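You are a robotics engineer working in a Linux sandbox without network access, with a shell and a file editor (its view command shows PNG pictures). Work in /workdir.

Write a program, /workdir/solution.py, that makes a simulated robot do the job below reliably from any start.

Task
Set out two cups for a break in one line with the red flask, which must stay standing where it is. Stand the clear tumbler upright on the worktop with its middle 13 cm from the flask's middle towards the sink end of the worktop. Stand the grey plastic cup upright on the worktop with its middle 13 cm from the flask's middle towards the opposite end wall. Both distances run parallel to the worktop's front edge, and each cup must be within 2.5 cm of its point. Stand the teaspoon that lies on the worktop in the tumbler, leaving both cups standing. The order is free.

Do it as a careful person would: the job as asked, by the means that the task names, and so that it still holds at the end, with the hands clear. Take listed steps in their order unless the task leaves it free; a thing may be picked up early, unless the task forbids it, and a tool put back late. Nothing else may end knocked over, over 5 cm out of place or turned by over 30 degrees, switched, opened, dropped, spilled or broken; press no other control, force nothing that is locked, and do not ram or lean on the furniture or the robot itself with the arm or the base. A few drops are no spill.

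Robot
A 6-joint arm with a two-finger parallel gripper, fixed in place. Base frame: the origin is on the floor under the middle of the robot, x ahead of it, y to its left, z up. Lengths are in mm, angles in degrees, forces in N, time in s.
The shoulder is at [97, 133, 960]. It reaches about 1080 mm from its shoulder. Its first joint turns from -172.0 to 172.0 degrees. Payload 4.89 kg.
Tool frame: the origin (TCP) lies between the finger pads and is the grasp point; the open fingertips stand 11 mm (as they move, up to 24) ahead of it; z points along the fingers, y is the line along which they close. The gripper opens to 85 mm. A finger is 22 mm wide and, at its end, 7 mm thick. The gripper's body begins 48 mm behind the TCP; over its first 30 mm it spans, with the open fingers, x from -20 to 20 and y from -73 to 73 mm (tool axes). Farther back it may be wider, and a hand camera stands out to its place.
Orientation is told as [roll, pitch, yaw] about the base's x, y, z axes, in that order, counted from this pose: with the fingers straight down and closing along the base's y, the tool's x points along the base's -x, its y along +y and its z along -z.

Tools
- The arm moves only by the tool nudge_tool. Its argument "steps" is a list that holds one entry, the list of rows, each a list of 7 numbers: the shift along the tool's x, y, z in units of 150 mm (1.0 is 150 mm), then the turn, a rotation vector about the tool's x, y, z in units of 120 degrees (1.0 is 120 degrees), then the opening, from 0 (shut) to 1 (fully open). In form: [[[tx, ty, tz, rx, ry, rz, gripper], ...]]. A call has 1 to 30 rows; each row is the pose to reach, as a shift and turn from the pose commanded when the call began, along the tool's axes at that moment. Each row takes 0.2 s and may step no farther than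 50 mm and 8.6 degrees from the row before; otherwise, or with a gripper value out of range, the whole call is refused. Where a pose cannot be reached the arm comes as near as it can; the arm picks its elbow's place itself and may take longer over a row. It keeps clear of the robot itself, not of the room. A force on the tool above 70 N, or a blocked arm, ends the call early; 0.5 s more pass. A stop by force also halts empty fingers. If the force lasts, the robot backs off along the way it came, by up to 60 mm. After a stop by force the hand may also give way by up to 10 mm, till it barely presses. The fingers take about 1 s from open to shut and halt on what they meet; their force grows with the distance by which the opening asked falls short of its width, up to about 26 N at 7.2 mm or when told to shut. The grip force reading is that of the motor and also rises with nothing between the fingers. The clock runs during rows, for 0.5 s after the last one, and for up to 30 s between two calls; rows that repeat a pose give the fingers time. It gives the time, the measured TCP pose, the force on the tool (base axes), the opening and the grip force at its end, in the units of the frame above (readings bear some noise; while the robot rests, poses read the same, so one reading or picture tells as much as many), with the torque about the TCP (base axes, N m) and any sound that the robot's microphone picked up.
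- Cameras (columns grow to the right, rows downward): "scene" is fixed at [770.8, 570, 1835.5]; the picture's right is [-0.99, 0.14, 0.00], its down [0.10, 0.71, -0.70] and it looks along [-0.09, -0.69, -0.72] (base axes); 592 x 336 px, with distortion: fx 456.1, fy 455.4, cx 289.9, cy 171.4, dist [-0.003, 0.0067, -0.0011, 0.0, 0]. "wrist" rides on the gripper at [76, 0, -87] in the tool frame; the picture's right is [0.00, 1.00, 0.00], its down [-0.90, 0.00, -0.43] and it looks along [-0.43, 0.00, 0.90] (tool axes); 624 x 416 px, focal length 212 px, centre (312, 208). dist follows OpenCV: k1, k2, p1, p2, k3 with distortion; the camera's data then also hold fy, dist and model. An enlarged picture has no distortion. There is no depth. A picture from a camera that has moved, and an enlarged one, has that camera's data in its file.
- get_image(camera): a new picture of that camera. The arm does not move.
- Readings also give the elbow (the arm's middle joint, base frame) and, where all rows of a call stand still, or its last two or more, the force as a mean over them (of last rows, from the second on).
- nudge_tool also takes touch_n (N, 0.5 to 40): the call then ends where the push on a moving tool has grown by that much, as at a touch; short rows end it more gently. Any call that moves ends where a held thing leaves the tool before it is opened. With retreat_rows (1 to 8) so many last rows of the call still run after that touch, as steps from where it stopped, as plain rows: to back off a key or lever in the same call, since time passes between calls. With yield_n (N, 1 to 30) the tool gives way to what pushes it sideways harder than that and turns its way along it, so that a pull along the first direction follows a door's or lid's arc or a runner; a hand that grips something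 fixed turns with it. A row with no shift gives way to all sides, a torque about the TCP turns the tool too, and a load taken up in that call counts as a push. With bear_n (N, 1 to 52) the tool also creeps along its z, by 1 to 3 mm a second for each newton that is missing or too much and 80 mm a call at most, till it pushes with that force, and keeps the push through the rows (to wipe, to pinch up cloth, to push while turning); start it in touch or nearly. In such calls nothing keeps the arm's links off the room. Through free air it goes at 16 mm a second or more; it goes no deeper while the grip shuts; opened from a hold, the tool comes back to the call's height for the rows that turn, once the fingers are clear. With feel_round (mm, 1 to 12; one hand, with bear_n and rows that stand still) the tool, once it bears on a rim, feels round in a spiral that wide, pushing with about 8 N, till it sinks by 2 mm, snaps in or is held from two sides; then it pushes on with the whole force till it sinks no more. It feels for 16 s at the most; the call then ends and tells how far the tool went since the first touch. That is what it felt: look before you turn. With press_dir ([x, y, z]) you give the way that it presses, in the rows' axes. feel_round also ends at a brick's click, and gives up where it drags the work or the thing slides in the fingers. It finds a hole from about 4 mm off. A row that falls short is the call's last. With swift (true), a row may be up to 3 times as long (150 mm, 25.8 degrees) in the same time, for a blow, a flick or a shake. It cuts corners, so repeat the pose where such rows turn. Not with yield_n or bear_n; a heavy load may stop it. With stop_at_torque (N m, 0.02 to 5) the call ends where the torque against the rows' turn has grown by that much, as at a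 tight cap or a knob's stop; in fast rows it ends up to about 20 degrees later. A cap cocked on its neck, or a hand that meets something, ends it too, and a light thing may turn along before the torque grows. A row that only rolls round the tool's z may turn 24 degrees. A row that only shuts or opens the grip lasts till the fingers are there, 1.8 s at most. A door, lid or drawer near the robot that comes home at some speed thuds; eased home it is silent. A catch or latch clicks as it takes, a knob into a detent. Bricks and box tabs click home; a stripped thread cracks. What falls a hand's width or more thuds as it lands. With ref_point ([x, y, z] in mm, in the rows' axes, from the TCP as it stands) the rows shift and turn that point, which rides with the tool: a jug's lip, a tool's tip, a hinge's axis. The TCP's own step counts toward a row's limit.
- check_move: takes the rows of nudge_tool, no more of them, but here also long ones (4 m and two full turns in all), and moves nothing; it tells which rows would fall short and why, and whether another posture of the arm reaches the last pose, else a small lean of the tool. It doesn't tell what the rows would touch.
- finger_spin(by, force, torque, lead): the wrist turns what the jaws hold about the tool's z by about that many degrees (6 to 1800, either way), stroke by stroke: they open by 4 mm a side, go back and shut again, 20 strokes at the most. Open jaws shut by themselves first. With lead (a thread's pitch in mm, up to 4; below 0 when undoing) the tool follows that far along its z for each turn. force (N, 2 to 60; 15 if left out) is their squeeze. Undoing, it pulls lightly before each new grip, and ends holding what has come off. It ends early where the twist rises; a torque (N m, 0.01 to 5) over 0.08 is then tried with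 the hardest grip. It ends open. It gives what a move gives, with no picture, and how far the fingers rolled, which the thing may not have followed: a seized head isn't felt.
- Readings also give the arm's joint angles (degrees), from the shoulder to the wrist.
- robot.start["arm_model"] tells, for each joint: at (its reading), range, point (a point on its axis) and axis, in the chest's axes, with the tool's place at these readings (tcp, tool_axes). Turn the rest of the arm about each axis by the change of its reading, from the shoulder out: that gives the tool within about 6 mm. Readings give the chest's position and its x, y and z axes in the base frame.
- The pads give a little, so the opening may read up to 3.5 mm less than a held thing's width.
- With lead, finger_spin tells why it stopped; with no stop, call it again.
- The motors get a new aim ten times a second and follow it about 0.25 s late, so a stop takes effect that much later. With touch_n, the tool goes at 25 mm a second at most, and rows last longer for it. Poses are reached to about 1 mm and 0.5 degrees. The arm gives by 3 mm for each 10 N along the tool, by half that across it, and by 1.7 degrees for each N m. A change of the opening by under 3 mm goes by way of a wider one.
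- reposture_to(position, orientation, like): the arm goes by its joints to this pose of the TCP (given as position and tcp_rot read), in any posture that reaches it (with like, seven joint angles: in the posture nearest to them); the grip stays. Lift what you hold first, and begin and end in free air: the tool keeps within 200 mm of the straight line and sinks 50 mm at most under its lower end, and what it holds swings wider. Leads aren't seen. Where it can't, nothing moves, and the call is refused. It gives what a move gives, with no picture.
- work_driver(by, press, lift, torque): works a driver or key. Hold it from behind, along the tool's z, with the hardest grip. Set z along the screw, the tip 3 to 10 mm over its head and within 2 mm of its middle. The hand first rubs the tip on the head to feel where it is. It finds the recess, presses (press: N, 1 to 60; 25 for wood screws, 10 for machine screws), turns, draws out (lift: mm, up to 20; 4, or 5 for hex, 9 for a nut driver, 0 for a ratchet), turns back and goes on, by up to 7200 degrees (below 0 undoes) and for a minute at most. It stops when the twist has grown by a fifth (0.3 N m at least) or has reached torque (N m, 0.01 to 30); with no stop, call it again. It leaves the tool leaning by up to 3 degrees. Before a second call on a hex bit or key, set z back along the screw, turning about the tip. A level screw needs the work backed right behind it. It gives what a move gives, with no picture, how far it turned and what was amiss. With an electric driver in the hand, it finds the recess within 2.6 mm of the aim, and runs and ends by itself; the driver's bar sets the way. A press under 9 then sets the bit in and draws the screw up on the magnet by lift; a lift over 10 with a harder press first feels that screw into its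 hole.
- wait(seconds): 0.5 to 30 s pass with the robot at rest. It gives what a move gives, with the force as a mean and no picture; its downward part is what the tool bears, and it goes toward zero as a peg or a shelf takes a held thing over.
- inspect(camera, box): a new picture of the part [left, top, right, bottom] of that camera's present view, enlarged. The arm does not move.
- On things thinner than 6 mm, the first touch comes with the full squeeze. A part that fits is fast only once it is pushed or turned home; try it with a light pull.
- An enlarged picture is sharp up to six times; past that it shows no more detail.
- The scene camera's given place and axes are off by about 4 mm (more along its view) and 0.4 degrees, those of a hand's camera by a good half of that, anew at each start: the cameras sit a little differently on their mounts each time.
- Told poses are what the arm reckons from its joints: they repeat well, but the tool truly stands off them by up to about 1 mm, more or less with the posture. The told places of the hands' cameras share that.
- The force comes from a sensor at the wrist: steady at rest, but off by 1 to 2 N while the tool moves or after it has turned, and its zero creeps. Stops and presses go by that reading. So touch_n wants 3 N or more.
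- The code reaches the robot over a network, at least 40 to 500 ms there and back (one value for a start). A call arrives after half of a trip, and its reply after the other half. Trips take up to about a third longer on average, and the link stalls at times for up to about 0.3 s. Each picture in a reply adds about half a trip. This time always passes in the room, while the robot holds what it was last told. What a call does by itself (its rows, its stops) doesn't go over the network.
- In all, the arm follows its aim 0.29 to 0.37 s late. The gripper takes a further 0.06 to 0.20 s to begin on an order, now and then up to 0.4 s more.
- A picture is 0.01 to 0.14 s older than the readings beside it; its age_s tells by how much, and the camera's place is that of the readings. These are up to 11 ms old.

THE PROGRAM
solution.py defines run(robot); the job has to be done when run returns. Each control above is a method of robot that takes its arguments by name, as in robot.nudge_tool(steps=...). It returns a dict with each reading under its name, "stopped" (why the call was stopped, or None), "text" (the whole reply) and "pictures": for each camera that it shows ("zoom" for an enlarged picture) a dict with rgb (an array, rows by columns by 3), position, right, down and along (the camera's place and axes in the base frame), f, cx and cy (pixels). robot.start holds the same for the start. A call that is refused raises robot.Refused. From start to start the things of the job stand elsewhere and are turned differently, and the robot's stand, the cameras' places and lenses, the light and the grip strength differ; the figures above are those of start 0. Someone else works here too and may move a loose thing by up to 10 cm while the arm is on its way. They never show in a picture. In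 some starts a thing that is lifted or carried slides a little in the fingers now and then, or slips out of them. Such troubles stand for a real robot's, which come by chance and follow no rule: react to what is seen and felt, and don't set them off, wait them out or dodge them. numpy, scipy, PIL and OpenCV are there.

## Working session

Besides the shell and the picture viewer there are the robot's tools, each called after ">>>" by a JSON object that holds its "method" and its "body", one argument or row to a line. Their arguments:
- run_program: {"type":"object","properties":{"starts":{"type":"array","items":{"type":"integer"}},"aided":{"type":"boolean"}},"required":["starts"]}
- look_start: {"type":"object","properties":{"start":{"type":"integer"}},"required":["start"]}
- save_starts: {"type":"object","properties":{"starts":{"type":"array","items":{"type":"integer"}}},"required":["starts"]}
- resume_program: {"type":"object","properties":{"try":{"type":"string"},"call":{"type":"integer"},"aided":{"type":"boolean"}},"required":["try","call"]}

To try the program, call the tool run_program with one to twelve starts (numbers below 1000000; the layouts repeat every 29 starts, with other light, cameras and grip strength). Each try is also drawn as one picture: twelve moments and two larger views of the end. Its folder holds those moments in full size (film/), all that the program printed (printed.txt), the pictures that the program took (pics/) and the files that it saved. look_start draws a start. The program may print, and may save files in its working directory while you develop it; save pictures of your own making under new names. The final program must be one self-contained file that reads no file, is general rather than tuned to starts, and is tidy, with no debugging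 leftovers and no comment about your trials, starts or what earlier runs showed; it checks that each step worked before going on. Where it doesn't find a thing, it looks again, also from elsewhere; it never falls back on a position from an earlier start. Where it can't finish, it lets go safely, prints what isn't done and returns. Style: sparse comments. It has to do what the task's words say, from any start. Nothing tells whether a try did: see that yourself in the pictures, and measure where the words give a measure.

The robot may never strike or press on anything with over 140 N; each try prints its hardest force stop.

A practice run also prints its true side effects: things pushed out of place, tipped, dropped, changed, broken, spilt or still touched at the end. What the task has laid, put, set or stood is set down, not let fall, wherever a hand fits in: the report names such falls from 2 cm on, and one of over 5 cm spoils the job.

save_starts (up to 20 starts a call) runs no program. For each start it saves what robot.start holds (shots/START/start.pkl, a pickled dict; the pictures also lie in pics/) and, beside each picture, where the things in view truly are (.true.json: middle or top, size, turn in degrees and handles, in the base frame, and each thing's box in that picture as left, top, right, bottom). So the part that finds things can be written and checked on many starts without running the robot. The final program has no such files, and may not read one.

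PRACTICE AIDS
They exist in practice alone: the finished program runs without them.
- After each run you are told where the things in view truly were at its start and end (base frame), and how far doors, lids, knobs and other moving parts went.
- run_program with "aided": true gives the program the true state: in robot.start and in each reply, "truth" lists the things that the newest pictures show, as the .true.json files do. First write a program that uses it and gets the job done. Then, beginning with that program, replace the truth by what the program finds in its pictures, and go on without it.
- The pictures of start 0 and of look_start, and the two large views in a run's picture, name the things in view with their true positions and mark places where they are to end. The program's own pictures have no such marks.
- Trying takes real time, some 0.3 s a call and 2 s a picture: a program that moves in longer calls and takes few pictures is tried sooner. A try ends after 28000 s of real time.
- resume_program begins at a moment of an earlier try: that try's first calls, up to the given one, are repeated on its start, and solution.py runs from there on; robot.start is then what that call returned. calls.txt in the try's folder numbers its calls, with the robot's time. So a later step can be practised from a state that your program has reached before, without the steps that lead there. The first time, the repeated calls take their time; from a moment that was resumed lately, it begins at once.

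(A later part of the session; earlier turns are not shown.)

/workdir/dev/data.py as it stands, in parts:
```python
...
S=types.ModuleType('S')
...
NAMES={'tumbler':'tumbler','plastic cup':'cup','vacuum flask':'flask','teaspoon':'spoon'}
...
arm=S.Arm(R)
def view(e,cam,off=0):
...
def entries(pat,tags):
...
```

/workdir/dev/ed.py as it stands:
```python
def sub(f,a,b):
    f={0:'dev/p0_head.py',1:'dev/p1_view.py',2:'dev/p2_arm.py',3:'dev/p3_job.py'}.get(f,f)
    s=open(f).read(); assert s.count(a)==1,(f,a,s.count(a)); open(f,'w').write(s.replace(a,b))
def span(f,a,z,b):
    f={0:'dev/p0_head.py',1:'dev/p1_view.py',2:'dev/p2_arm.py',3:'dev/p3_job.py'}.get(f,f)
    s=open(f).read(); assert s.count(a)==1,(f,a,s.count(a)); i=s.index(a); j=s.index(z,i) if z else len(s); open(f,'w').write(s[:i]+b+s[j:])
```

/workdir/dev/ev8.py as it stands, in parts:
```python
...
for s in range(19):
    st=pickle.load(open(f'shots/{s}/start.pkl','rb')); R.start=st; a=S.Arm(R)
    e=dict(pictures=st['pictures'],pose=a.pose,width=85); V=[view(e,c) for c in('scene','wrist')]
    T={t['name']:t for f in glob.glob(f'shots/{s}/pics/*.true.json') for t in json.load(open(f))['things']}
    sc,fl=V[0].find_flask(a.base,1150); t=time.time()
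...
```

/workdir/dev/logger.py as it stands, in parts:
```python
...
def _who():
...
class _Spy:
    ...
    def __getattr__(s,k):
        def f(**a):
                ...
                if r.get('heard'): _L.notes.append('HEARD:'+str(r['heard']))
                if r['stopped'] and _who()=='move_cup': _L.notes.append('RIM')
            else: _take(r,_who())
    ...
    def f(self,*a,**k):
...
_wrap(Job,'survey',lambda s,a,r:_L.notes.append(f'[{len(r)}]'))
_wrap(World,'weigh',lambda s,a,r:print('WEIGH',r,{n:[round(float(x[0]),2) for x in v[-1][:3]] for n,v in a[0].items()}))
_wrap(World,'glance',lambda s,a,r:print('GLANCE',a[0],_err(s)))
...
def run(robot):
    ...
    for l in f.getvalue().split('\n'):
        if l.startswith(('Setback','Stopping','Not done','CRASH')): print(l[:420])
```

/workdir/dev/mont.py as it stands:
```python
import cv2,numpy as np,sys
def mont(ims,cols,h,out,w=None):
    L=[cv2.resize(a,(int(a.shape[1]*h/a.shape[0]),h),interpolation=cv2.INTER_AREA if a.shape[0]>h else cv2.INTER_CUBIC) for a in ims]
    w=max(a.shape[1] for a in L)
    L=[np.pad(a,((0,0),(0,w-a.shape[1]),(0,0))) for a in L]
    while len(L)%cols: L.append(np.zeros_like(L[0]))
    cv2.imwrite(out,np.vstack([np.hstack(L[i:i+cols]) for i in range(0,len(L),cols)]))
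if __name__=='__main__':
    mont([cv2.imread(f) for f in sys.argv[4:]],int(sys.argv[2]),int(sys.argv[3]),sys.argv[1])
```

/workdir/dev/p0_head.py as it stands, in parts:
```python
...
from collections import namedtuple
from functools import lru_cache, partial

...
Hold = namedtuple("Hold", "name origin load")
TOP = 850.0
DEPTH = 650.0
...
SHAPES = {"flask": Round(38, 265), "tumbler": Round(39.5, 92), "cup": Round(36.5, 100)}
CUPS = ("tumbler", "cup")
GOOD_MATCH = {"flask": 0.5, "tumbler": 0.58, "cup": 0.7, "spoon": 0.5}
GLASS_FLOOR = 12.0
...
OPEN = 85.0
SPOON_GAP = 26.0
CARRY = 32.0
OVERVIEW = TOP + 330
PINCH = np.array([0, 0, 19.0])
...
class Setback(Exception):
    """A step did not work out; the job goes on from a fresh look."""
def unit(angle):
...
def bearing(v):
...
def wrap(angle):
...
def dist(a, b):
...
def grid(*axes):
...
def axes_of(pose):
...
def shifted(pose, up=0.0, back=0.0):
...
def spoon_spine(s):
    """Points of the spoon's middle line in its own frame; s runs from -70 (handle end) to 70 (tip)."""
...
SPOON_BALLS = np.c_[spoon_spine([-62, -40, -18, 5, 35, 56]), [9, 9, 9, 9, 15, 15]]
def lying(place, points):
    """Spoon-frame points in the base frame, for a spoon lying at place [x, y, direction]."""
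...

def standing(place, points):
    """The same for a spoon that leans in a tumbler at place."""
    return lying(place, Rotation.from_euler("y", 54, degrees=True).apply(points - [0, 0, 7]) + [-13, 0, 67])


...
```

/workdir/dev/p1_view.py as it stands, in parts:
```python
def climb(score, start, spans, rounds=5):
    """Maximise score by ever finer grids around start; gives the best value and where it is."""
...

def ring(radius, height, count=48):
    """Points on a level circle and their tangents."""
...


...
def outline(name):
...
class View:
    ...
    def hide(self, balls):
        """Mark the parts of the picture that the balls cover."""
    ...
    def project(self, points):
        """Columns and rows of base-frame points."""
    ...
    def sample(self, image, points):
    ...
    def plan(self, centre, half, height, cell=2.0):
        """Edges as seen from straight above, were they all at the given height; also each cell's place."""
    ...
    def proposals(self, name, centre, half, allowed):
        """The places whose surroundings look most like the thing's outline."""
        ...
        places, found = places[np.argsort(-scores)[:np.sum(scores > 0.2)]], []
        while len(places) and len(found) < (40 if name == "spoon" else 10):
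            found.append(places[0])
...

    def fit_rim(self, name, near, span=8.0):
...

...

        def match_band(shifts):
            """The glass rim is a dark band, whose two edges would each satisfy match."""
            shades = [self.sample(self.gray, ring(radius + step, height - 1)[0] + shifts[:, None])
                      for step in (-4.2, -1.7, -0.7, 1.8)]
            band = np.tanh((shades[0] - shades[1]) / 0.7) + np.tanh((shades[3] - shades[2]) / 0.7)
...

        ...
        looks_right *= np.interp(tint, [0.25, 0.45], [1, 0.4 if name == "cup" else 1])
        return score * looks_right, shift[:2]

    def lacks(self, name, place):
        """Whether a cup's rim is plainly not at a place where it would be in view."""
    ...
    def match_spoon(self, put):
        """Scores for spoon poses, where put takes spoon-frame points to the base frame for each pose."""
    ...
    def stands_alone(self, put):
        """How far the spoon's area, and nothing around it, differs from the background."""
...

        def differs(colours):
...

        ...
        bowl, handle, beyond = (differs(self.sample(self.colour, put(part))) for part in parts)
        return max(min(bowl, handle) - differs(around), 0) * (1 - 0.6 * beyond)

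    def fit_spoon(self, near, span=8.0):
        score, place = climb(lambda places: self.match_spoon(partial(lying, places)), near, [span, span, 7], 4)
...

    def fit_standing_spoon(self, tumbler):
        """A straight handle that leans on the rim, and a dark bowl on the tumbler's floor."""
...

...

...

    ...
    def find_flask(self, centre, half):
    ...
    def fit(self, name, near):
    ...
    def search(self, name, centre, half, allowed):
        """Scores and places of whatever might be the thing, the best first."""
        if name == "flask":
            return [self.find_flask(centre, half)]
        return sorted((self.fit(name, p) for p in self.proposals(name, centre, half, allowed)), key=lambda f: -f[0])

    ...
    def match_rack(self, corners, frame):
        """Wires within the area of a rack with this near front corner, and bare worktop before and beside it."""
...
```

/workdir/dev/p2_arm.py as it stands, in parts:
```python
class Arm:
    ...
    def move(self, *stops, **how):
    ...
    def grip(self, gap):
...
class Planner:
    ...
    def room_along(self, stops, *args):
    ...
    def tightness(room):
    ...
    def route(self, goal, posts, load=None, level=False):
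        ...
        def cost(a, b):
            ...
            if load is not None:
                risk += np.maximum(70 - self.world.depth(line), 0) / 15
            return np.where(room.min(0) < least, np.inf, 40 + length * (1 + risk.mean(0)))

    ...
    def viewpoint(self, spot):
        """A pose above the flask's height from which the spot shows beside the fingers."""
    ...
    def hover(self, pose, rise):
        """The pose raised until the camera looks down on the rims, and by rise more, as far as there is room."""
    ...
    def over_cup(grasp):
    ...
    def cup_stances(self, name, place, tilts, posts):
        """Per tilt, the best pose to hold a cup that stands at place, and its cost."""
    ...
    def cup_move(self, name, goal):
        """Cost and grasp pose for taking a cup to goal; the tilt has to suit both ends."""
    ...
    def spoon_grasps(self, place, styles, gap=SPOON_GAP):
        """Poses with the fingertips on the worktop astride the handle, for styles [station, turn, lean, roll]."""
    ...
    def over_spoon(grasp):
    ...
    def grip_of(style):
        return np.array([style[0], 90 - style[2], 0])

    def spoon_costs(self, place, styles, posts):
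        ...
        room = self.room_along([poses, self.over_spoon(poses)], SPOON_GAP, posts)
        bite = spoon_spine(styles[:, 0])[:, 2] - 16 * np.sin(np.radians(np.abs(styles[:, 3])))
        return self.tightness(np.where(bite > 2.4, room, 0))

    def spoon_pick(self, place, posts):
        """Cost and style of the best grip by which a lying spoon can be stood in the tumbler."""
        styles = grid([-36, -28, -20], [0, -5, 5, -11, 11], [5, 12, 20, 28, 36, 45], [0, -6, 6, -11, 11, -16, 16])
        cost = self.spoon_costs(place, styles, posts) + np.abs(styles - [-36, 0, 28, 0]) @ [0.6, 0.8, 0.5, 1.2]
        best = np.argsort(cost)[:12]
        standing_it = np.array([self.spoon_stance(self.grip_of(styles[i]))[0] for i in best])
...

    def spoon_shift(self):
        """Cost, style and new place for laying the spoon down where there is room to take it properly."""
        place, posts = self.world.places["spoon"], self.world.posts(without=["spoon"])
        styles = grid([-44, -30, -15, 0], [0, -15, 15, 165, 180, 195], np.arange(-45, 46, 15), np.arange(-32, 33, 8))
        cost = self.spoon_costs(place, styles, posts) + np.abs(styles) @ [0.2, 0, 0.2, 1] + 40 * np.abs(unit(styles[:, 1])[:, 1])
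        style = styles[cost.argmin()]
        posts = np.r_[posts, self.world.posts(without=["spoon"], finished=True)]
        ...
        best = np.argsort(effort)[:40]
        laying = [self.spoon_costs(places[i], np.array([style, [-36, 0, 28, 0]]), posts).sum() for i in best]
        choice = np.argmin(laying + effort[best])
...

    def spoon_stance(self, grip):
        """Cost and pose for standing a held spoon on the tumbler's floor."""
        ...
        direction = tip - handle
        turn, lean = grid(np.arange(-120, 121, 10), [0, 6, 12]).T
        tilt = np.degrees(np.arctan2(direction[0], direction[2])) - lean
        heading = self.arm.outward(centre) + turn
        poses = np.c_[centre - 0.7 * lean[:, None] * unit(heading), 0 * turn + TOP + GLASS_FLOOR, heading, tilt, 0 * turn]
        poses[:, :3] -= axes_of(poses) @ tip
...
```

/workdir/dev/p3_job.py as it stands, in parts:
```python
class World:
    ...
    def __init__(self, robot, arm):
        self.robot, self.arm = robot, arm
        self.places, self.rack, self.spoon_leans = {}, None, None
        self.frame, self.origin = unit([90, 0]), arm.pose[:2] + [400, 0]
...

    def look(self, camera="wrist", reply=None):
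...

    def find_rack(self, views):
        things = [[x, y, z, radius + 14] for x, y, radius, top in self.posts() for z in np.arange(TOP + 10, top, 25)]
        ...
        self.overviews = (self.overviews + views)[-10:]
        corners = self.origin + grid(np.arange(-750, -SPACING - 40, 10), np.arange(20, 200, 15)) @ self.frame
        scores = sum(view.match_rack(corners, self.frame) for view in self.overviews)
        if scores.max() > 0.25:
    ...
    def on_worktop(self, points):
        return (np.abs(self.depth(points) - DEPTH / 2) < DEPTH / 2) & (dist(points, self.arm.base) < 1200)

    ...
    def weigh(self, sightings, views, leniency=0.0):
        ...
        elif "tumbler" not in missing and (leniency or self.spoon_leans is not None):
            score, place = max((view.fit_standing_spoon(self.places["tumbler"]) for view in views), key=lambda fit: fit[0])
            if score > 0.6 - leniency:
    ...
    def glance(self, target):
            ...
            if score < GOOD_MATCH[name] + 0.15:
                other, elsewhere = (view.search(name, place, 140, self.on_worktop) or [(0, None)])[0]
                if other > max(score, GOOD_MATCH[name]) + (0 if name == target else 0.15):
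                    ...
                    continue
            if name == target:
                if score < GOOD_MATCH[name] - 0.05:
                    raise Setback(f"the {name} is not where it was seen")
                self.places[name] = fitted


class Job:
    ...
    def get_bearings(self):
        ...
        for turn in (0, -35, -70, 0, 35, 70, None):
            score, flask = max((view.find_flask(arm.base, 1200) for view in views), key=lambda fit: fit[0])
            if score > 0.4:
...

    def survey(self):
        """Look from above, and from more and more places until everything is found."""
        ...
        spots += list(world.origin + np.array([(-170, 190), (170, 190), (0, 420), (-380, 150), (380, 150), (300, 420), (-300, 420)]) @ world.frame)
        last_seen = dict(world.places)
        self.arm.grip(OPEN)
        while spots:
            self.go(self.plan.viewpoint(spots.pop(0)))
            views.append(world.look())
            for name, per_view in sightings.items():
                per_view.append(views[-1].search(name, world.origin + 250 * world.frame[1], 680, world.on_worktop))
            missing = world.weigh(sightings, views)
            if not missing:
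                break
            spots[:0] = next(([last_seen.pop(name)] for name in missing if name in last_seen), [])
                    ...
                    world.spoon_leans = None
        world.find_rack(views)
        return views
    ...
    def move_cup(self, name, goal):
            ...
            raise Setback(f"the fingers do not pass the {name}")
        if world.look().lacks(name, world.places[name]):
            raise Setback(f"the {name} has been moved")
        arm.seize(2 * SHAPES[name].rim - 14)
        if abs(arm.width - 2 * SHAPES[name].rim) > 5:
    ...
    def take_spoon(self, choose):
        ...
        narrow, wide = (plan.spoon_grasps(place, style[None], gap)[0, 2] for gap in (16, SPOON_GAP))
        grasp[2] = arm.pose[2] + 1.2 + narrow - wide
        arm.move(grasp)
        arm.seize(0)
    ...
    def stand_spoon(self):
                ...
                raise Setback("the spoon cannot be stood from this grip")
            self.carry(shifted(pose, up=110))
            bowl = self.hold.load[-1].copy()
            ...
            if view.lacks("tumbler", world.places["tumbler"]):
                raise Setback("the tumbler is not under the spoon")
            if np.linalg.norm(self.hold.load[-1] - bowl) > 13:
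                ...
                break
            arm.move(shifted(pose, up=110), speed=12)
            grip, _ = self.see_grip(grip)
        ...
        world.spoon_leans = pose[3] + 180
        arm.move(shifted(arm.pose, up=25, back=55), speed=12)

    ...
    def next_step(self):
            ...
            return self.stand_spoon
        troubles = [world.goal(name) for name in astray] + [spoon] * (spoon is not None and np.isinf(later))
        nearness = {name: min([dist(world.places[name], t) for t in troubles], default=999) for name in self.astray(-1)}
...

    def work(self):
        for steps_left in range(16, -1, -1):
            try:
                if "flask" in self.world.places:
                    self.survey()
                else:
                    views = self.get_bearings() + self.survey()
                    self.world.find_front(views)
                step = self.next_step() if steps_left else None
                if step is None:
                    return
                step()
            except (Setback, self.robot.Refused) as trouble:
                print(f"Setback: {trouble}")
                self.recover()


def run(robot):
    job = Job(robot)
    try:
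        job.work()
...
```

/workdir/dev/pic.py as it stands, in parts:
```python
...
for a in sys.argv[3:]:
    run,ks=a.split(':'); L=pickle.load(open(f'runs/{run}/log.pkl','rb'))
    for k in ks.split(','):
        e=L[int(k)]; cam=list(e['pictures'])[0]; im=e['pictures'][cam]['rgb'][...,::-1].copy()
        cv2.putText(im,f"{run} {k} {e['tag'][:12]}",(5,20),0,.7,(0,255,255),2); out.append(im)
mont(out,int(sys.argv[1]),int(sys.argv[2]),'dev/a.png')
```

View /workdir/dev/a.png

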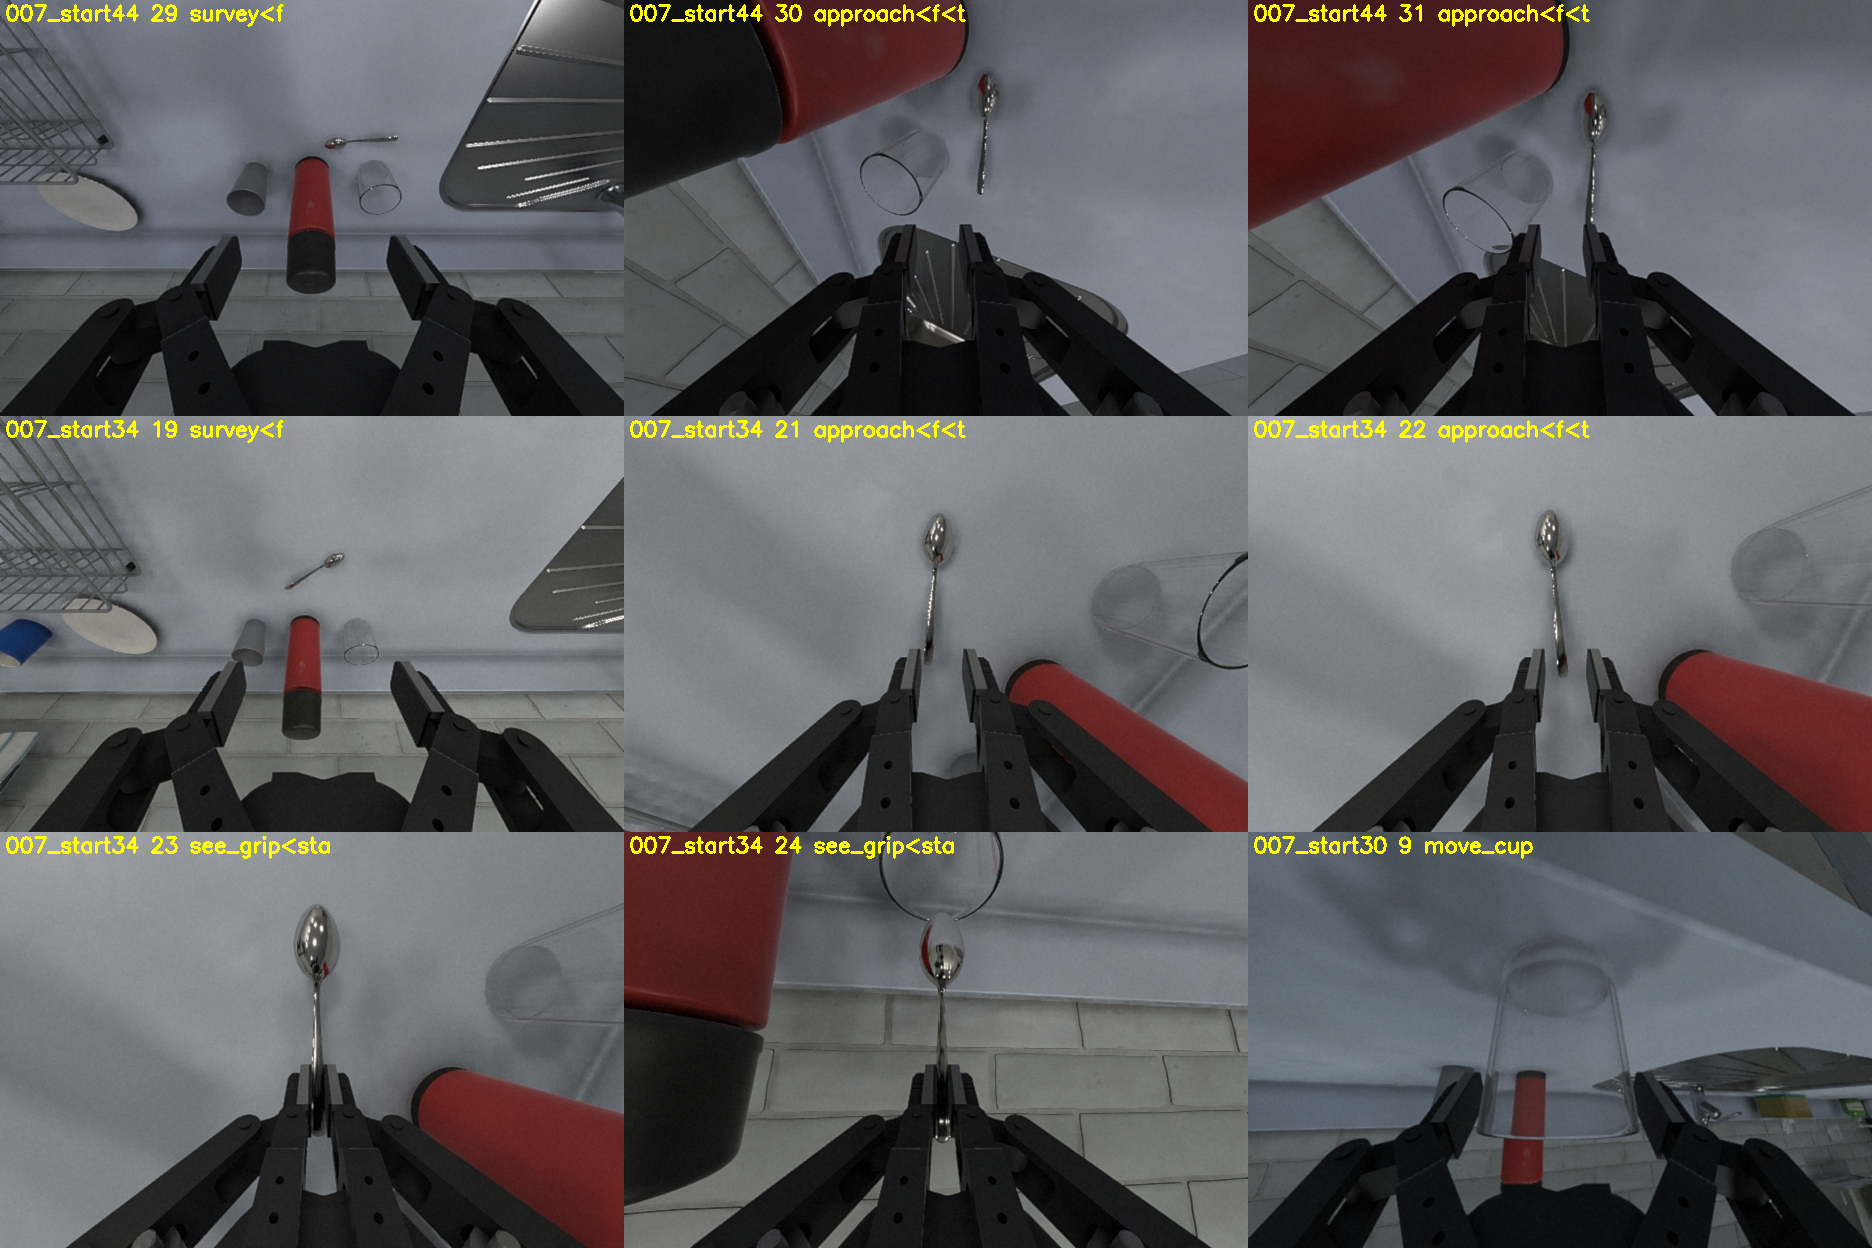

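```bash
cd /workdir; export OMP_NUM_THREADS=1 OPENBLAS_NUM_THREADS=1; grep -m1 -B3 -A3 'move_cup.*stopped' runs/007_start44/trace.txt | cut -c1-220; grep -m6 WEIGH runs/007_start31/trace.txt
PYTHONPATH=dev python - <<'E'
from ed import *
sub(0,'''def standing(place, points):
    """The same for a spoon''','''def overturned(place, points):
    """The same for a spoon that lies face down."""
    return lying(place, Rotation.from_euler("xy", [180, 4], degrees=True).apply(points - [0, 0, 7]) + [0, 0, 8])


def standing(place, points):
    """The same for a spoon''')
span(1,'    def fit_spoon','    def fit_standing','''    def fit_spoon(self, near):
        fits = []
        for rest in (lying, overturned):
            score, place = climb(lambda places: self.match_spoon(partial(rest, places)), near, [8, 8, 7], 4)
            fits.append((np.sqrt(score * self.stands_alone(partial(rest, place))), place))
        return best_of(fits)

''')
sub(1,'''def ring(radius''','''def best_of(fits):
    return max(fits, key=lambda fit: fit[0], default=(0.0, None))


def ring(radius''')
sub(1,'(40 if name == "spoon" else 10)','(30 if name == "spoon" else 10)')
sub(1,'''        """Scores and places of whatever might be the thing, the best first."""''','''        """Scores and places of whatever might be the thing."""''')
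sub(1,'''sorted((self.fit(name, p) for p in self.proposals(name, centre, half, allowed)), key=lambda f: -f[0])''','''[self.fit(name, place) for place in self.proposals(name, centre, half, allowed)]''')
sub(3,'''(view.search(name, place, 140, self.on_worktop) or [(0, None)])[0]''','''best_of(view.search(name, place, 140, self.on_worktop))''')
sub(3,'''max((view.fit_standing_spoon(self.places["tumbler"]) for view in views), key=lambda fit: fit[0])''','''best_of(view.fit_standing_spoon(self.places["tumbler"]) for view in views)''')
sub(3,'''max((view.find_flask(arm.base, 1200) for view in views), key=lambda fit: fit[0])''','''best_of(view.find_flask(arm.base, 1200) for view in views)''')
E
cat > dev/ev12.py <<'E'
from data import *
res={}
for d,k,e,cam in entries(sys.argv[1],'^(survey|approach).*wrist'):
    if k>22: continue
    v=view(e,cam,S.axes_of(e['pose'])@e['mount']); kind=e['tag'][:4]
    for n,t in e['raw'].items():
        tr=np.array(t['centre'][:2]+[t['yaw']]*(n=='spoon'))
        if kind=='appr' and S.dist(tr,e['pose'])>60 or k<2 or t['centre'][2]>905 and n=='spoon': continue
        s,p=v.fit(n,tr+2); b=S.bearing(tr[:2]-v.eye[:2])
        if s>.5 or kind=='appr': res.setdefault((n,kind),[]).append([s,*S.unit([b,b+90])@(p-tr)[:2]])
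for k in sorted(res): a=np.array(res[k]); print(k,len(a),'score',np.percentile(a[:,0],[0,10,50]),'mean',a[:,1:].mean(0),'sd',a[:,1:].std(0),'max',abs(a[:,1:]).max(0))
E
python dev/ev12.py 'runs/007*'
```

```text
    10 move_cup 26.0 14 5 [637.0, -461.4, 934.6] [0.2, -14.9, -48.9] F [0.3, -0.5, -1.0] w 85.2 0.1   
LOOK 5 move_cup {'tumbler': [698, -51, 896, 59, 0], 'cup': [638, -462, 900, -70, 0], 'spoon': [723, -243, 857, 28, 0], 'flask': [896, -460, 976, -135, 0]}
    12 move_cup 28.3 3  [637.0, -461.3, 935.0] [0.1, -14.9, -48.9] F [0.1, -0.7, 0.4] w 72.4 28.9   
    13 move_cup 31.1 6  [637.2, -461.6, 966.5] [0.3, -15.0, -48.9] F [-0.3, 0.2, -0.8] w 57.1 0.1 stopped in row 6: the held thing left the tool; the commande  [-0.05, 0.0, 0.0]
Setback: the held thing slipped out of the fingers
    14 recover 32.8 3  [637.2, -461.6, 966.5] [0.3, -15.0, -48.9] F [0.0, 0.5, -0.9] w 85.2 0.0   
    15 recover 35.9 11 8 [637.1, -461.3, 1011.7] [0.3, -15.0, -48.9] F [-0.1, -0.2, 0.2] w 85.2 0.0   
WEIGH ['tumbler', 'cup', 'spoon'] {'flask': [0.94], 'tumbler': [0.42, 0.35, 0.32], 'cup': [0.22, 0.2, 0.19], 'spoon': [0.27, 0.18, 0.18]}
WEIGH ['tumbler'] {'flask': [0.89], 'tumbler': [0.6, 0.5, 0.49], 'cup': [0.93, 0.48, 0.25], 'spoon': [0.67, 0.28, 0.28]}
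WEIGH ['tumbler'] {'flask': [0.8], 'tumbler': [0.58, 0.48, 0.47], 'cup': [0.95, 0.54, 0.26], 'spoon': [0.64, 0.47, 0.43]}
WEIGH ['tumbler'] {'flask': [0.95], 'tumbler': [0.47, 0.46, 0.43], 'cup': [0.97, 0.96, 0.27], 'spoon': [0.24, 0.19, 0.18]}
WEIGH ['tumbler'] {'flask': [0.67], 'tumbler': [0.55, 0.51, 0.49], 'cup': [0.89, 0.41, 0.22], 'spoon': [0.66, 0.25, 0.25]}
WEIGH [] {'flask': [0.73], 'tumbler': [0.6, 0.52, 0.42], 'cup': [0.83, 0.32, 0.29], 'spoon': [0.62, 0.46, 0.43]}
('cup', 'appr') 26 score [0.93 0.94 0.96] mean [-0.06 -0.12] sd [0.71 0.64] max [1.81 1.36]
('cup', 'surv') 78 score [0.66 0.86 0.95] mean [2.07 0.21] sd [2.65 1.35] max [14.24  7.73]
('flask', 'surv') 82 score [0.64 0.77 0.95] mean [3.27 0.89] sd [1.74 1.04] max [8.35 4.69]
('spoon', 'appr') 31 score [0.53 0.61 0.73] mean [ 0.69 -0.27] sd [2.72 1.81] max [7.15 5.04]
('spoon', 'surv') 60 score [0.6  0.64 0.77] mean [0.47 0.15] sd [1.44 1.39] max [4.12 3.33]
('tumbler', 'appr') 34 score [0.81 0.86 0.92] mean [-2.65  0.04] sd [0.71 0.5 ] max [3.89 1.08]
('tumbler', 'surv') 71 score [0.54 0.62 0.83] mean [-1.26  0.67] sd [2.08 0.85] max [10.3  3.5]
```

```bash
cd /workdir; export OMP_NUM_THREADS=1 OPENBLAS_NUM_THREADS=1; cat > dev/cand.py <<'E'
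from data import *
import cv2
from mont import mont
out=[]
for a in sys.argv[3:]:
    run,ks=a.split(':'); L=pickle.load(open(f'runs/{run}/log.pkl','rb'))
    for k in ks.split(','):
        e=L[int(k)]; im=e['pictures']['wrist']['rgb'][...,::-1].copy(); v=view(e,'wrist',S.axes_of(e['pose'])@e['mount']); F,o=e['frame']
        for n,col in(('tumbler',(255,255,0)),('cup',(0,255,0)),('spoon',(0,255,255))):
            for s,p in sorted(v.search(n,o+250*F[1],680,lambda c:(abs((c[...,:2]-o)@F[1]-325)<325)&(S.dist(c,arm.base)<1200)),key=lambda f:-f[0])[:3]:
                if s<.42: continue
                xs,ys=v.project(S.lying([*p,0][:3],S.outline(n)[0][::3]))
                for x,y in zip(xs,ys): cv2.circle(im,(int(x+.5),int(y+.5)),0,col,-1)
                cv2.putText(im,f'{s:.2f}',(int(xs.min()),int(ys.min())-3),0,.45,col,1)
        cv2.putText(im,f"{run} {k}",(5,410),0,.7,(0,255,255),2); out.append(im)
mont(out,int(sys.argv[1]),int(sys.argv[2]),'dev/a.png')
E
python dev/cand.py 3 416 007_start31:2,3,4,5,6,7
```

```text
(no output)
```

View /workdir/dev/a.png

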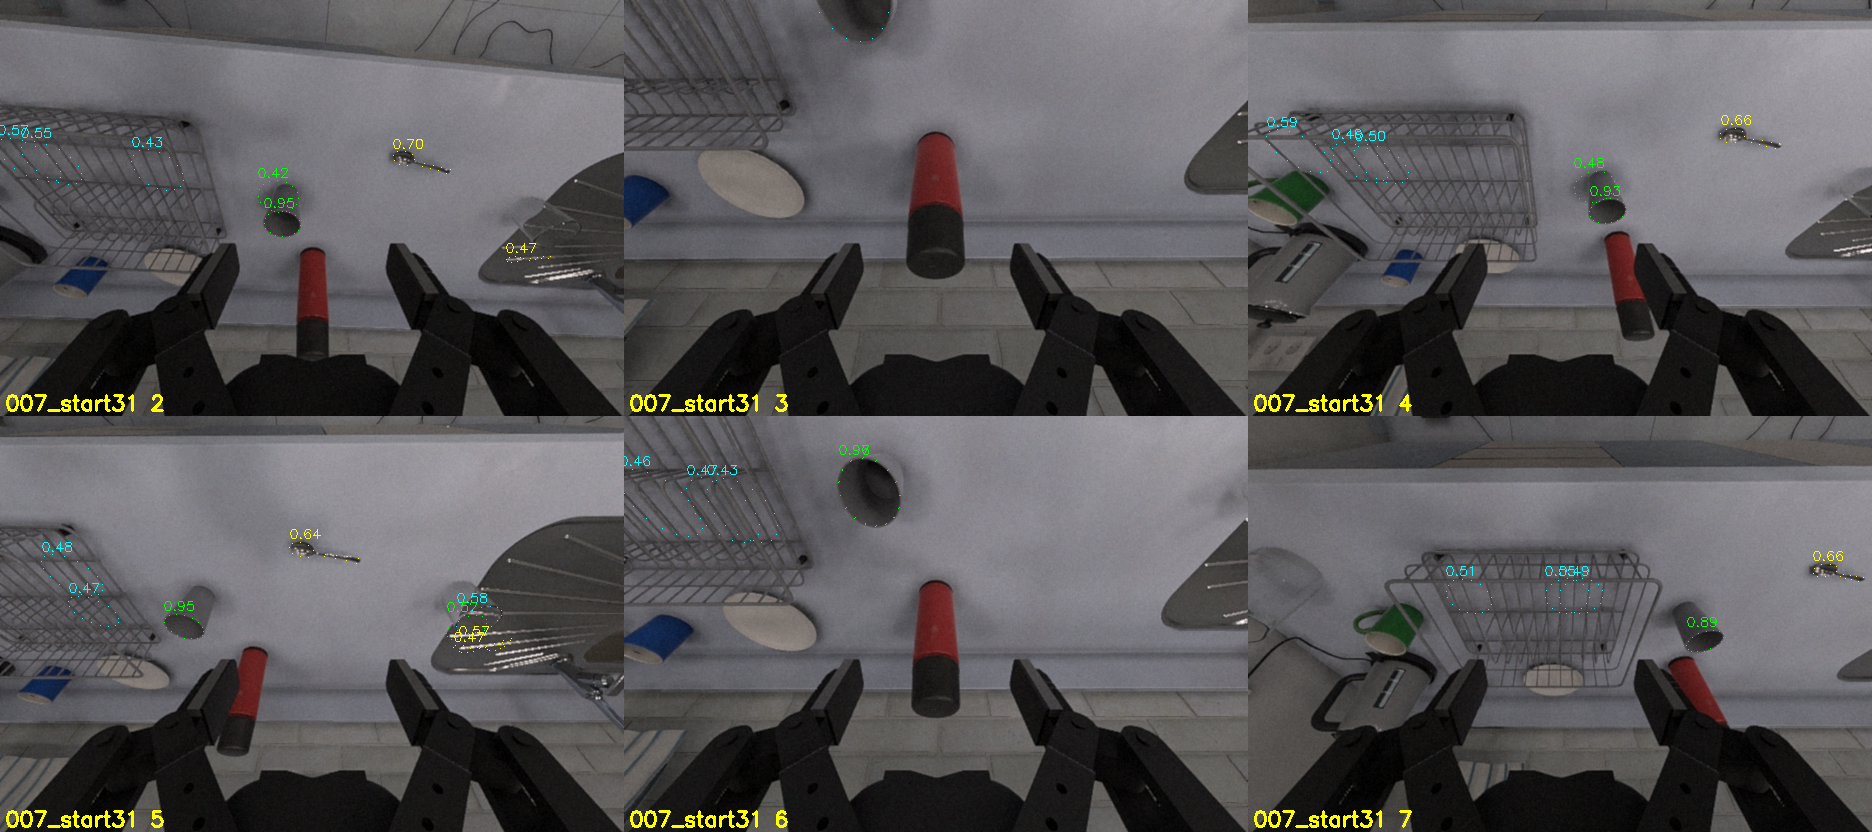

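```bash
cd /workdir; export OMP_NUM_THREADS=1 OPENBLAS_NUM_THREADS=1
PYTHONPATH=dev python - <<'E'
from ed import *
sub(1,'ring(radius + step, height - 1)[0] + shifts[:, None])','ring(radius + step, height - 3)[0] + shifts[:, None])')
sub(1,'for step in (-4.2, -1.7, -0.7, 1.8)]','for step in (-3.8, -1.3, -0.3, 2.2)]')
sub(1,'''        return score * looks_right, shift[:2]''','''        wires = np.linalg.norm(self.sample(self.edges, ring(radius / 2, height)[0] + shift), axis=1)
        looks_right *= np.interp(np.percentile(wires, 40), [0.35, 0.6], [1, 1 if name == "cup" else 0.7])
        return score * looks_right, shift[:2]''')
sub(1,'''        return max(min(bowl, handle) - differs(around), 0) * (1 - 0.6 * beyond)''','''        on_light = np.interp(np.percentile(self.gray[::8, ::8], 75) - np.median(around[:, 1:]), [0.35, 0.6], [1, 0.7])
        return max(min(bowl, handle) - differs(around), 0) * (1 - 0.6 * beyond) * on_light''')
# planner
sub(2,'''                risk += np.maximum(70 - self.world.depth(line), 0) / 15
''','''                over = (dist(line[:, :, None], posts) - posts[:, 2]).min(2)
                risk += np.maximum(70 - self.world.depth(line), 0) / 15 + np.maximum(70 - over, 0) / 15
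''')
sub(2,'return np.array([style[0], 90 - style[2], 0])','return np.array([style[0] + style[2] / 4, 90 - style[2], 0])')
sub(2,'''        bite = spoon_spine(styles[:, 0])[:, 2] - 16 * np.sin(np.radians(np.abs(styles[:, 3])))
        return self.tightness(np.where(bite > 2.4, room, 0))''','''        middle = spoon_spine(styles[:, 0])
        height = np.minimum(lying(place, middle), overturned(place, middle))[:, 2] - TOP
        bite = height - 14 * np.sin(np.radians(np.abs(styles[:, 3])))
        return self.tightness(np.where(bite > 1.5, room, 0)) + 1.5 * (8 - bite) ** 2''')
sub(2,'''        styles = grid([-36, -28, -20], [0, -5, 5, -11, 11], [5, 12, 20, 28, 36, 45], [0, -6, 6, -11, 11, -16, 16])
        cost = self.spoon_costs(place, styles, posts) + np.abs(styles - [-36, 0, 28, 0]) @ [0.6, 0.8, 0.5, 1.2]
''','''        styles = grid([-25, -18, -12], [0, -7, 7, -14, 14], [5, 12, 20, 28, 36, 45], [0, -6, 6, -11, 11, -16, 16])
        cost = self.spoon_costs(place, styles, posts) + np.abs(styles - SPOON_STYLE) @ [0.6, 0.8, 0.5, 0.6]
''')
sub(2,'''        styles = grid([-44, -30, -15, 0], [0, -15, 15, 165, 180, 195], np.arange(-45, 46, 15), np.arange(-32, 33, 8))
        cost = self.spoon_costs(place, styles, posts) + np.abs(styles) @ [0.2, 0, 0.2, 1] + 40 * np.abs(unit(styles[:, 1])[:, 1])
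''','''        styles = grid([-28, -15, -4], [0, -15, 15, 165, 180, 195], np.arange(-45, 46, 15), np.arange(-24, 25, 8))
        cost = self.spoon_costs(place, styles, posts) + 0.2 * np.abs(styles[:, 2]) + 40 * np.abs(unit(styles[:, 1])[:, 1])
''')
sub(2,'np.array([style, [-36, 0, 28, 0]])','np.array([style, SPOON_STYLE])')
sub(0,'SPOON_GAP = 26.0\n','SPOON_GAP = 26.0\nSPOON_STYLE = (-18, 0, 20, 0)\n')
span(2,'        turn, lean = grid(np.arange(-120','        tilt = np','''        turn, lean = grid(np.arange(-120, 121, 10), [3, 9, 15]).T
''')
span(2,'        poses = np.c_[centre - 0.7',None,'''        poses = np.c_[centre - 0.5 * lean[:, None] * unit(heading), 0 * turn + TOP + GLASS_FLOOR, heading, tilt, 0 * turn]
        poses[:, :3] -= axes_of(poses) @ tip
        stops = [shifted(poses, up=105), poses, self.clear_of_spoon(poses)]
        room = self.room_along(stops, SPOON_GAP, self.world.posts(without=["spoon", "tumbler"]))
        rim = np.insert(ring(38, TOP + SHAPES["tumbler"].height, 12)[0] + [*centre, 0], 2, 2, axis=1)
        cost = self.tightness(room) + self.tightness(self.room(poses, SPOON_GAP, rim) + 22)
        cost += 0.06 * np.abs(turn) + 0.5 * np.abs(lean - 15)
        return cost.min(), poses[cost.argmin()]

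    @staticmethod
    def clear_of_spoon(stance):
        return shifted(stance, up=20, back=65)
''')
# job
sub(3,'''        if world.look().lacks(name, world.places[name]):
            raise Setback(f"the {name} has been moved")
''','')
sub(3,'''            arm.grip(OPEN)
            raise Setback(f"the fingers did not close on the {name}")''','''            arm.grip(OPEN)
            arm.move(plan.over_cup(grasp), speed=12)
            raise Setback(f"the fingers did not close on the {name}")''')
sub(3,'''            if name == target:
                if score < GOOD_MATCH[name] - 0.05:
                    raise Setback(f"the {name} is not where it was seen")
                self.places[name] = fitted
''','''            if name == target and score > GOOD_MATCH[name] - 0.05:
                self.places[name] = fitted
            elif name == target:
                self.doubt(name)

    def doubt(self, name):
        """Break off over a thing that does not show from close by, unless overviews have since confirmed it."""
        if name not in self.doubted or dist(self.doubted[name], self.places[name]) > 12:
            self.doubted[name] = self.places[name]
            raise Setback(f"the {name} is not where it was seen")
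''')
sub(3,'self.places, self.rack, self.spoon_leans = {}, None, None','self.places, self.doubted, self.rack, self.spoon_leans = {}, {}, None, None')
sub(3,'raise Setback("the tumbler is not under the spoon")','world.doubt("tumbler")')
sub(3,'''        grasp[2] = arm.pose[2] + 1.2 + narrow - wide
''','''        grasp[2] = arm.pose[2] + 0.3 + narrow - wide
''')
sub(3,'self.carry(shifted(pose, up=110))','self.carry(shifted(pose, up=105))')
sub(3,'arm.move(shifted(pose, up=110), speed=12)','arm.move(shifted(pose, up=105), speed=12)')
sub(3,'arm.move(shifted(arm.pose, up=25, back=55), speed=12)','arm.move(plan.clear_of_spoon(arm.pose), speed=12)')
span(3,'    def survey(self):','        last_seen =','''    def survey(self, least=1):
        """Look from above, and from more and more places until everything is found."""
        world, views = self.world, []
        sightings = {name: [] for name in GOOD_MATCH}
        known = np.array([place[:2] for place in world.places.values()] + [world.origin] * (len(world.places) == 1))
        spots = [(known.min(0) + known.max(0)) / 2 + 25 * world.frame[1], *(world.origin + SEARCH_SPOTS @ world.frame)]
''')
sub(3,'''            if not missing:
                break''','''            if not missing and len(views) >= least:
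                break''')
sub(0,'PINCH =','SEARCH_SPOTS = np.array([(190, 190), (-170, 190), (440, 230), (-380, 150), (0, 420), (300, 440), (-300, 420)])\nPINCH =')
span(3,'    def work(self):','def run','''    def work(self):
        setbacks = 0
        for steps_left in range(20, -1, -1):
            try:
                if "flask" in self.world.places:
                    self.survey(least=min(setbacks, 4))
                else:
                    self.world.find_front(self.get_bearings() + self.survey(least=2))
                step = self.next_step() if steps_left and "flask" in self.world.places else None
                if step is None:
                    return
                step()
                setbacks = 0
            except (Setback, self.robot.Refused) as trouble:
                print(f"Setback: {trouble}")
                setbacks += 1
                self.recover()


''')
sub('dev/logger.py',"if r['stopped'] and _who()=='move_cup'","if r['stopped'] and a.get('touch_n') and _who()=='move_cup'")
sub('dev/logger.py',"for x in v[-1][:3]]","for x in sorted(v[-1],key=lambda f:-f[0])[:3]]")
sub('dev/logger.py',"""        if l.startswith(('Setback','Stopping','Not done','CRASH')): print(l[:420])""","""        if l.startswith(('Stopping','Not done','CRASH')): print(l[:420])
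    import collections
    for l,n in collections.Counter(l[9:90] for l in f.getvalue().split('\\n') if l.startswith('Setback')).items(): print(n,'x',l)""")
E
python dev/cand.py 3 300 007_start31:2,4,5,7,8,9;  python dev/ev12.py 'runs/007*'
```

```text
('cup', 'appr') 26 score [0.93 0.94 0.96] mean [-0.06 -0.12] sd [0.71 0.64] max [1.81 1.36]
('cup', 'surv') 78 score [0.66 0.86 0.95] mean [2.07 0.21] sd [2.65 1.35] max [14.24  7.73]
('flask', 'surv') 82 score [0.64 0.77 0.95] mean [3.27 0.89] sd [1.74 1.04] max [8.35 4.69]
('spoon', 'appr') 31 score [0.53 0.61 0.73] mean [ 0.69 -0.27] sd [2.72 1.81] max [7.15 5.04]
('spoon', 'surv') 60 score [0.6  0.64 0.77] mean [0.47 0.15] sd [1.44 1.39] max [4.12 3.33]
('tumbler', 'appr') 34 score [0.81 0.86 0.92] mean [-1.32  0.04] sd [0.54 0.51] max [2.2  1.08]
('tumbler', 'surv') 67 score [0.51 0.62 0.83] mean [0.67 0.66] sd [2.3  0.85] max [12.03  3.57]
```

View /workdir/dev/a.png

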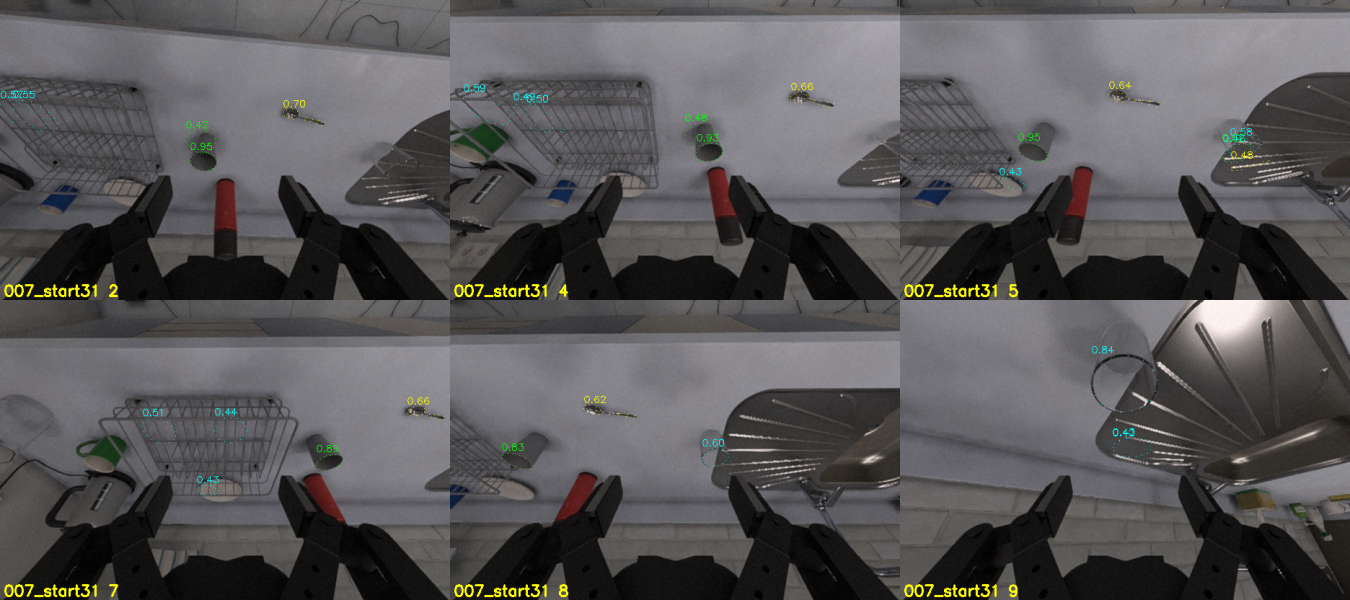

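```bash
cd /workdir; export OMP_NUM_THREADS=1 OPENBLAS_NUM_THREADS=1
PYTHONPATH=dev python - <<'E'
from ed import *
span(1,'        wires = np.linalg','        return score * looks_right','')
span(3,'    def find_rack(self','        corners = self','''    def find_rack(self):
        things = [[x, y, z, radius + 14] for x, y, radius, top in self.posts() for z in np.arange(TOP + 10, top, 25)]
        for view in self.overviews[-3:]:
            view.hide(np.reshape(things, (-1, 4)))
''')
sub(3,'''        scores = sum(view.match_rack(corners, self.frame) for view in self.overviews)''','''        scores = sum(view.match_rack(corners, self.frame) for view in self.overviews[-10:])''')
sub(3,'''        return (np.abs(self.depth(points) - DEPTH / 2) < DEPTH / 2) & (dist(points, self.arm.base) < 1200)''','''        within = (np.abs(self.depth(points) - DEPTH / 2) < DEPTH / 2) & (dist(points, self.arm.base) < 1200)
        return within & (self.from_rack(points * [1, 1, 0]) > -25)''')
sub(3,'''            views.append(world.look())
''','''            views.append(world.look())
            world.overviews.append(deepcopy(views[-1]))
            world.find_rack()
''')
sub(3,'world.find_rack(views)','world.find_rack()')
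sub(0,'from functools','from copy import deepcopy\nfrom functools')
sub(0,'"tumbler": 0.58','"tumbler": 0.56')
E
cat > dev/mc.py <<'E'
from data import *
import time,collections
mode,N=sys.argv[1],int(sys.argv[2]); F=S.unit([45,-45])
DEP=[368,390,490,200,361,571,525,319,297,291,403,319,298,245,452,473,326,361,235]
def setup(s):
    st=pickle.load(open(f'shots/{s}/start.pkl','rb'))
    class Rb: start=st; Refused=KeyboardInterrupt
    j=S.Job(Rb); w=j.world
    T={t['name']:t for f in glob.glob(f'shots/{s}/pics/*.true.json') for t in json.load(open(f))['things']}
    for k,n in NAMES.items(): w.places[n]=np.array(T[k]['centre'][:2]+[T[k]['yaw']]*(n=='spoon'))
    w.frame=F; w.origin=w.places['flask']-DEP[s]*F[1]
    u=min(-210,(w.places['cup']-w.origin)@F[0]-70); w.rack=w.origin+np.array([u-210,257])@F
    return j
def ok(w,n):
    P=w.posts([n]); me=w.posts([m for m in w.places if m!=n])
    return (S.dist(me[:,None],P)-P[:,2]-me[:,2:3]).min()>2 and (w.depth(me)-me[:,2]).min()>5 and (w.depth(me)+me[:,2]).max()<630 and (w.from_rack(me[:,:3]*[1,1,0])-me[:,2]).min()>3
C=collections.Counter()
for i in (range(N) if len(sys.argv)<4 else map(int,sys.argv[3:])):
    rng=np.random.default_rng(i); s=i%19; j=setup(s); w,pl,a=j.world,j.plan,j.arm; t=time.time()
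    if mode=='drop':
        for n in S.CUPS: w.places[n]=w.goal(n)
        while 1:
            w.places['spoon']=np.r_[w.goal('tumbler')+(rng.normal(size=2)*60+[-30,-70])@F,rng.uniform(0,360)]
            if ok(w,'spoon'): break
    elif mode=='move':
        n=rng.choice(['spoon','spoon','cup','tumbler']); p=w.places[n].copy()
        while 1:
            w.places[n][:2]=p[:2]+rng.uniform(50,100)*S.unit(rng.uniform(0,360))
            if ok(w,n): break
    rel={n:[*(F@(p[:2]-w.places['flask'])).round().astype(int).tolist(),*S.wrap(p[2:]-45).round().tolist()] for n,p in w.places.items() if n!='flask' and(mode!='drop' or n=='spoon')}
    def mv(*st,**k): a.pose=np.array(st[-1])
    a.move=mv; seq=[]
    def grip(g): a.gap=a.width=g
    try:
        for k in range(9):
            grip(85); j.go(pl.viewpoint(np.mean([p[:2] for p in w.places.values()],0)))
            step=j.next_step()
            if step is None: break
            if isinstance(step,S.partial) and step.func==j.move_cup:
                n,goal=step.args; c,g=pl.cup_move(n,goal); seq.append(f"{n[0]}{'P' if S.dist(goal,w.goal(n))>1 else ''}{c:.0f}/{g[4]:.0f}")
                j.go(pl.hover(pl.over_cup(g),0)); mv(S.shifted(g,up=32)); grip(75)
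                j.hold=S.Hold(n,g,np.c_[S.grid([0],[0],[0,-35,-65])@S.axes_of(g),[42]*3]); p=pl.cup_stances(n,goal,[g[4]],w.posts([n]))[0][0]
                j.carry(S.shifted(p,up=32)); w.places[n]=goal; mv(pl.over_cup(p))
            elif step.__name__=='drag_spoon':
                c,g,d=pl.spoon_drag(); seq.append(f'drag{c:.0f}'); grip(0); j.go(pl.over_spoon(g)); w.places['spoon']=w.places['spoon']+[*d,0]; g[:2]+=d; mv(pl.over_spoon(g))
            else:
                sp=w.places['spoon']; r=pl.spoon_shift() if step==j.shift_spoon else pl.spoon_pick(sp,w.posts(['spoon'])); seq.append(f'{step.__name__[:5]}{r[0]:.0f}{r[1].astype(int).tolist()}')
                g=pl.spoon_grasps(sp,r[1][None])[0]; grip(26); j.go(pl.over_spoon(g)); grip(8)
                j.hold=S.Hold('spoon',g,np.c_[(S.lying(sp,S.SPOON_BALLS[:,:3])-g[:3])@S.axes_of(g)*[1,0,1],S.SPOON_BALLS[:,3]])
                if step==j.shift_spoon: j.carry(pl.over_spoon(pl.spoon_grasps(r[2],r[1][None])[0])); w.places['spoon']=r[2]
                else:
                    c,p=pl.spoon_stance(pl.grip_of(r[1])); seq.append(f'{c:.0f}/{p[4]:.0f}')
                    if np.isinf(c): raise S.Setback('stance')
                    j.carry(S.shifted(p,up=105)); del w.places['spoon']; w.spoon_leans=p[3]+180; mv(pl.clear_of_spoon(p))
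        res=';'.join(j.undone())[:30]
    except S.Setback as e: res=str(e)
    C[res]+=1
    if res or mode=='plain' or len(sys.argv)>3 or len(seq)>5: print(i,rel if mode!='plain' else '',' '.join(seq).replace(', ',','),'|',res,round(time.time()-t))
print(C)
E
python dev/mc.py plain 19; python dev/mc.py drop 60
```

```text
0  t9/10 c10/0 stand1[-18,0,20,0] 9/57 |  4
1  c9/10 t27/45 stand1[-18,0,20,0] 9/57 |  4
2  t16/35 c24/35 stand1[-18,0,20,0] 8/57 |  4
3  c1/0 t4/0 stand1[-18,0,20,0] 8/57 |  5
4  c6/0 t14/25 stand1[-18,0,20,0] 9/57 |  4
5  c19/35 t22/50 stand1[-18,0,20,0] 8/57 |  5
6  c3/0 t9/10 stand1[-18,0,20,0] 9/57 |  5
7  c4/0 t15/30 stand13[-18,0,12,0] 13/65 |  5
8  t2/0 c11/0 stand1[-18,0,20,0] 8/57 |  5
9  t13/10 c15/0 stand1[-18,0,20,0] 9/57 |  5
10  c7/0 t9/15 stand1[-18,0,20,0] 9/57 |  4
11  t7/10 c11/0 stand1[-18,0,20,0] 8/57 |  5
12  t6/5 shift67[-15,-15,-30,0] c13/0 stand1[-18,0,20,0] 8/57 |  6
13  c10/0 t12/10 stand1[-18,0,20,0] 9/57 |  5
14  t10/20 c11/5 stand1[-18,0,20,0] 8/57 |  5
15  c12/15 t19/35 stand1[-18,0,20,0] 9/57 |  4
16  c6/0 t12/10 stand1[-18,0,20,0] 9/57 |  4
17  c6/0 t16/30 stand1[-18,0,20,0] 9/57 |  4
18  t11/10 c13/0 stand1[-18,0,20,0] 8/57 |  5
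Counter({'': 19})Traceback (most recent call last):
  File "/workdir/dev/mc.py", line 37, in <module>
    step=j.next_step()
  File "S", line 1056, in next_step
TypeError: can't multiply sequence by non-int of type 'numpy.bool'
```

```bash
cd /workdir; export OMP_NUM_THREADS=1 OPENBLAS_NUM_THREADS=1
PYTHONPATH=dev python - <<'E'
from ed import *
sub(3,'''[spoon] * (spoon is not None and np.isinf(later))''','''([spoon] if spoon is not None and np.isinf(later) else [])''')
E
timeout 570 python dev/mc.py drop 70
```

```text
41 {'spoon': [26, -54, 0.0]} tP14/10 t14/10 tP14/10 t14/10 tP14/10 t14/10 tP14/10 t14/10 tP14/10 | the tumbler is not at its poin 15
Counter({'': 69, 'the tumbler is not at its poin': 1})
```

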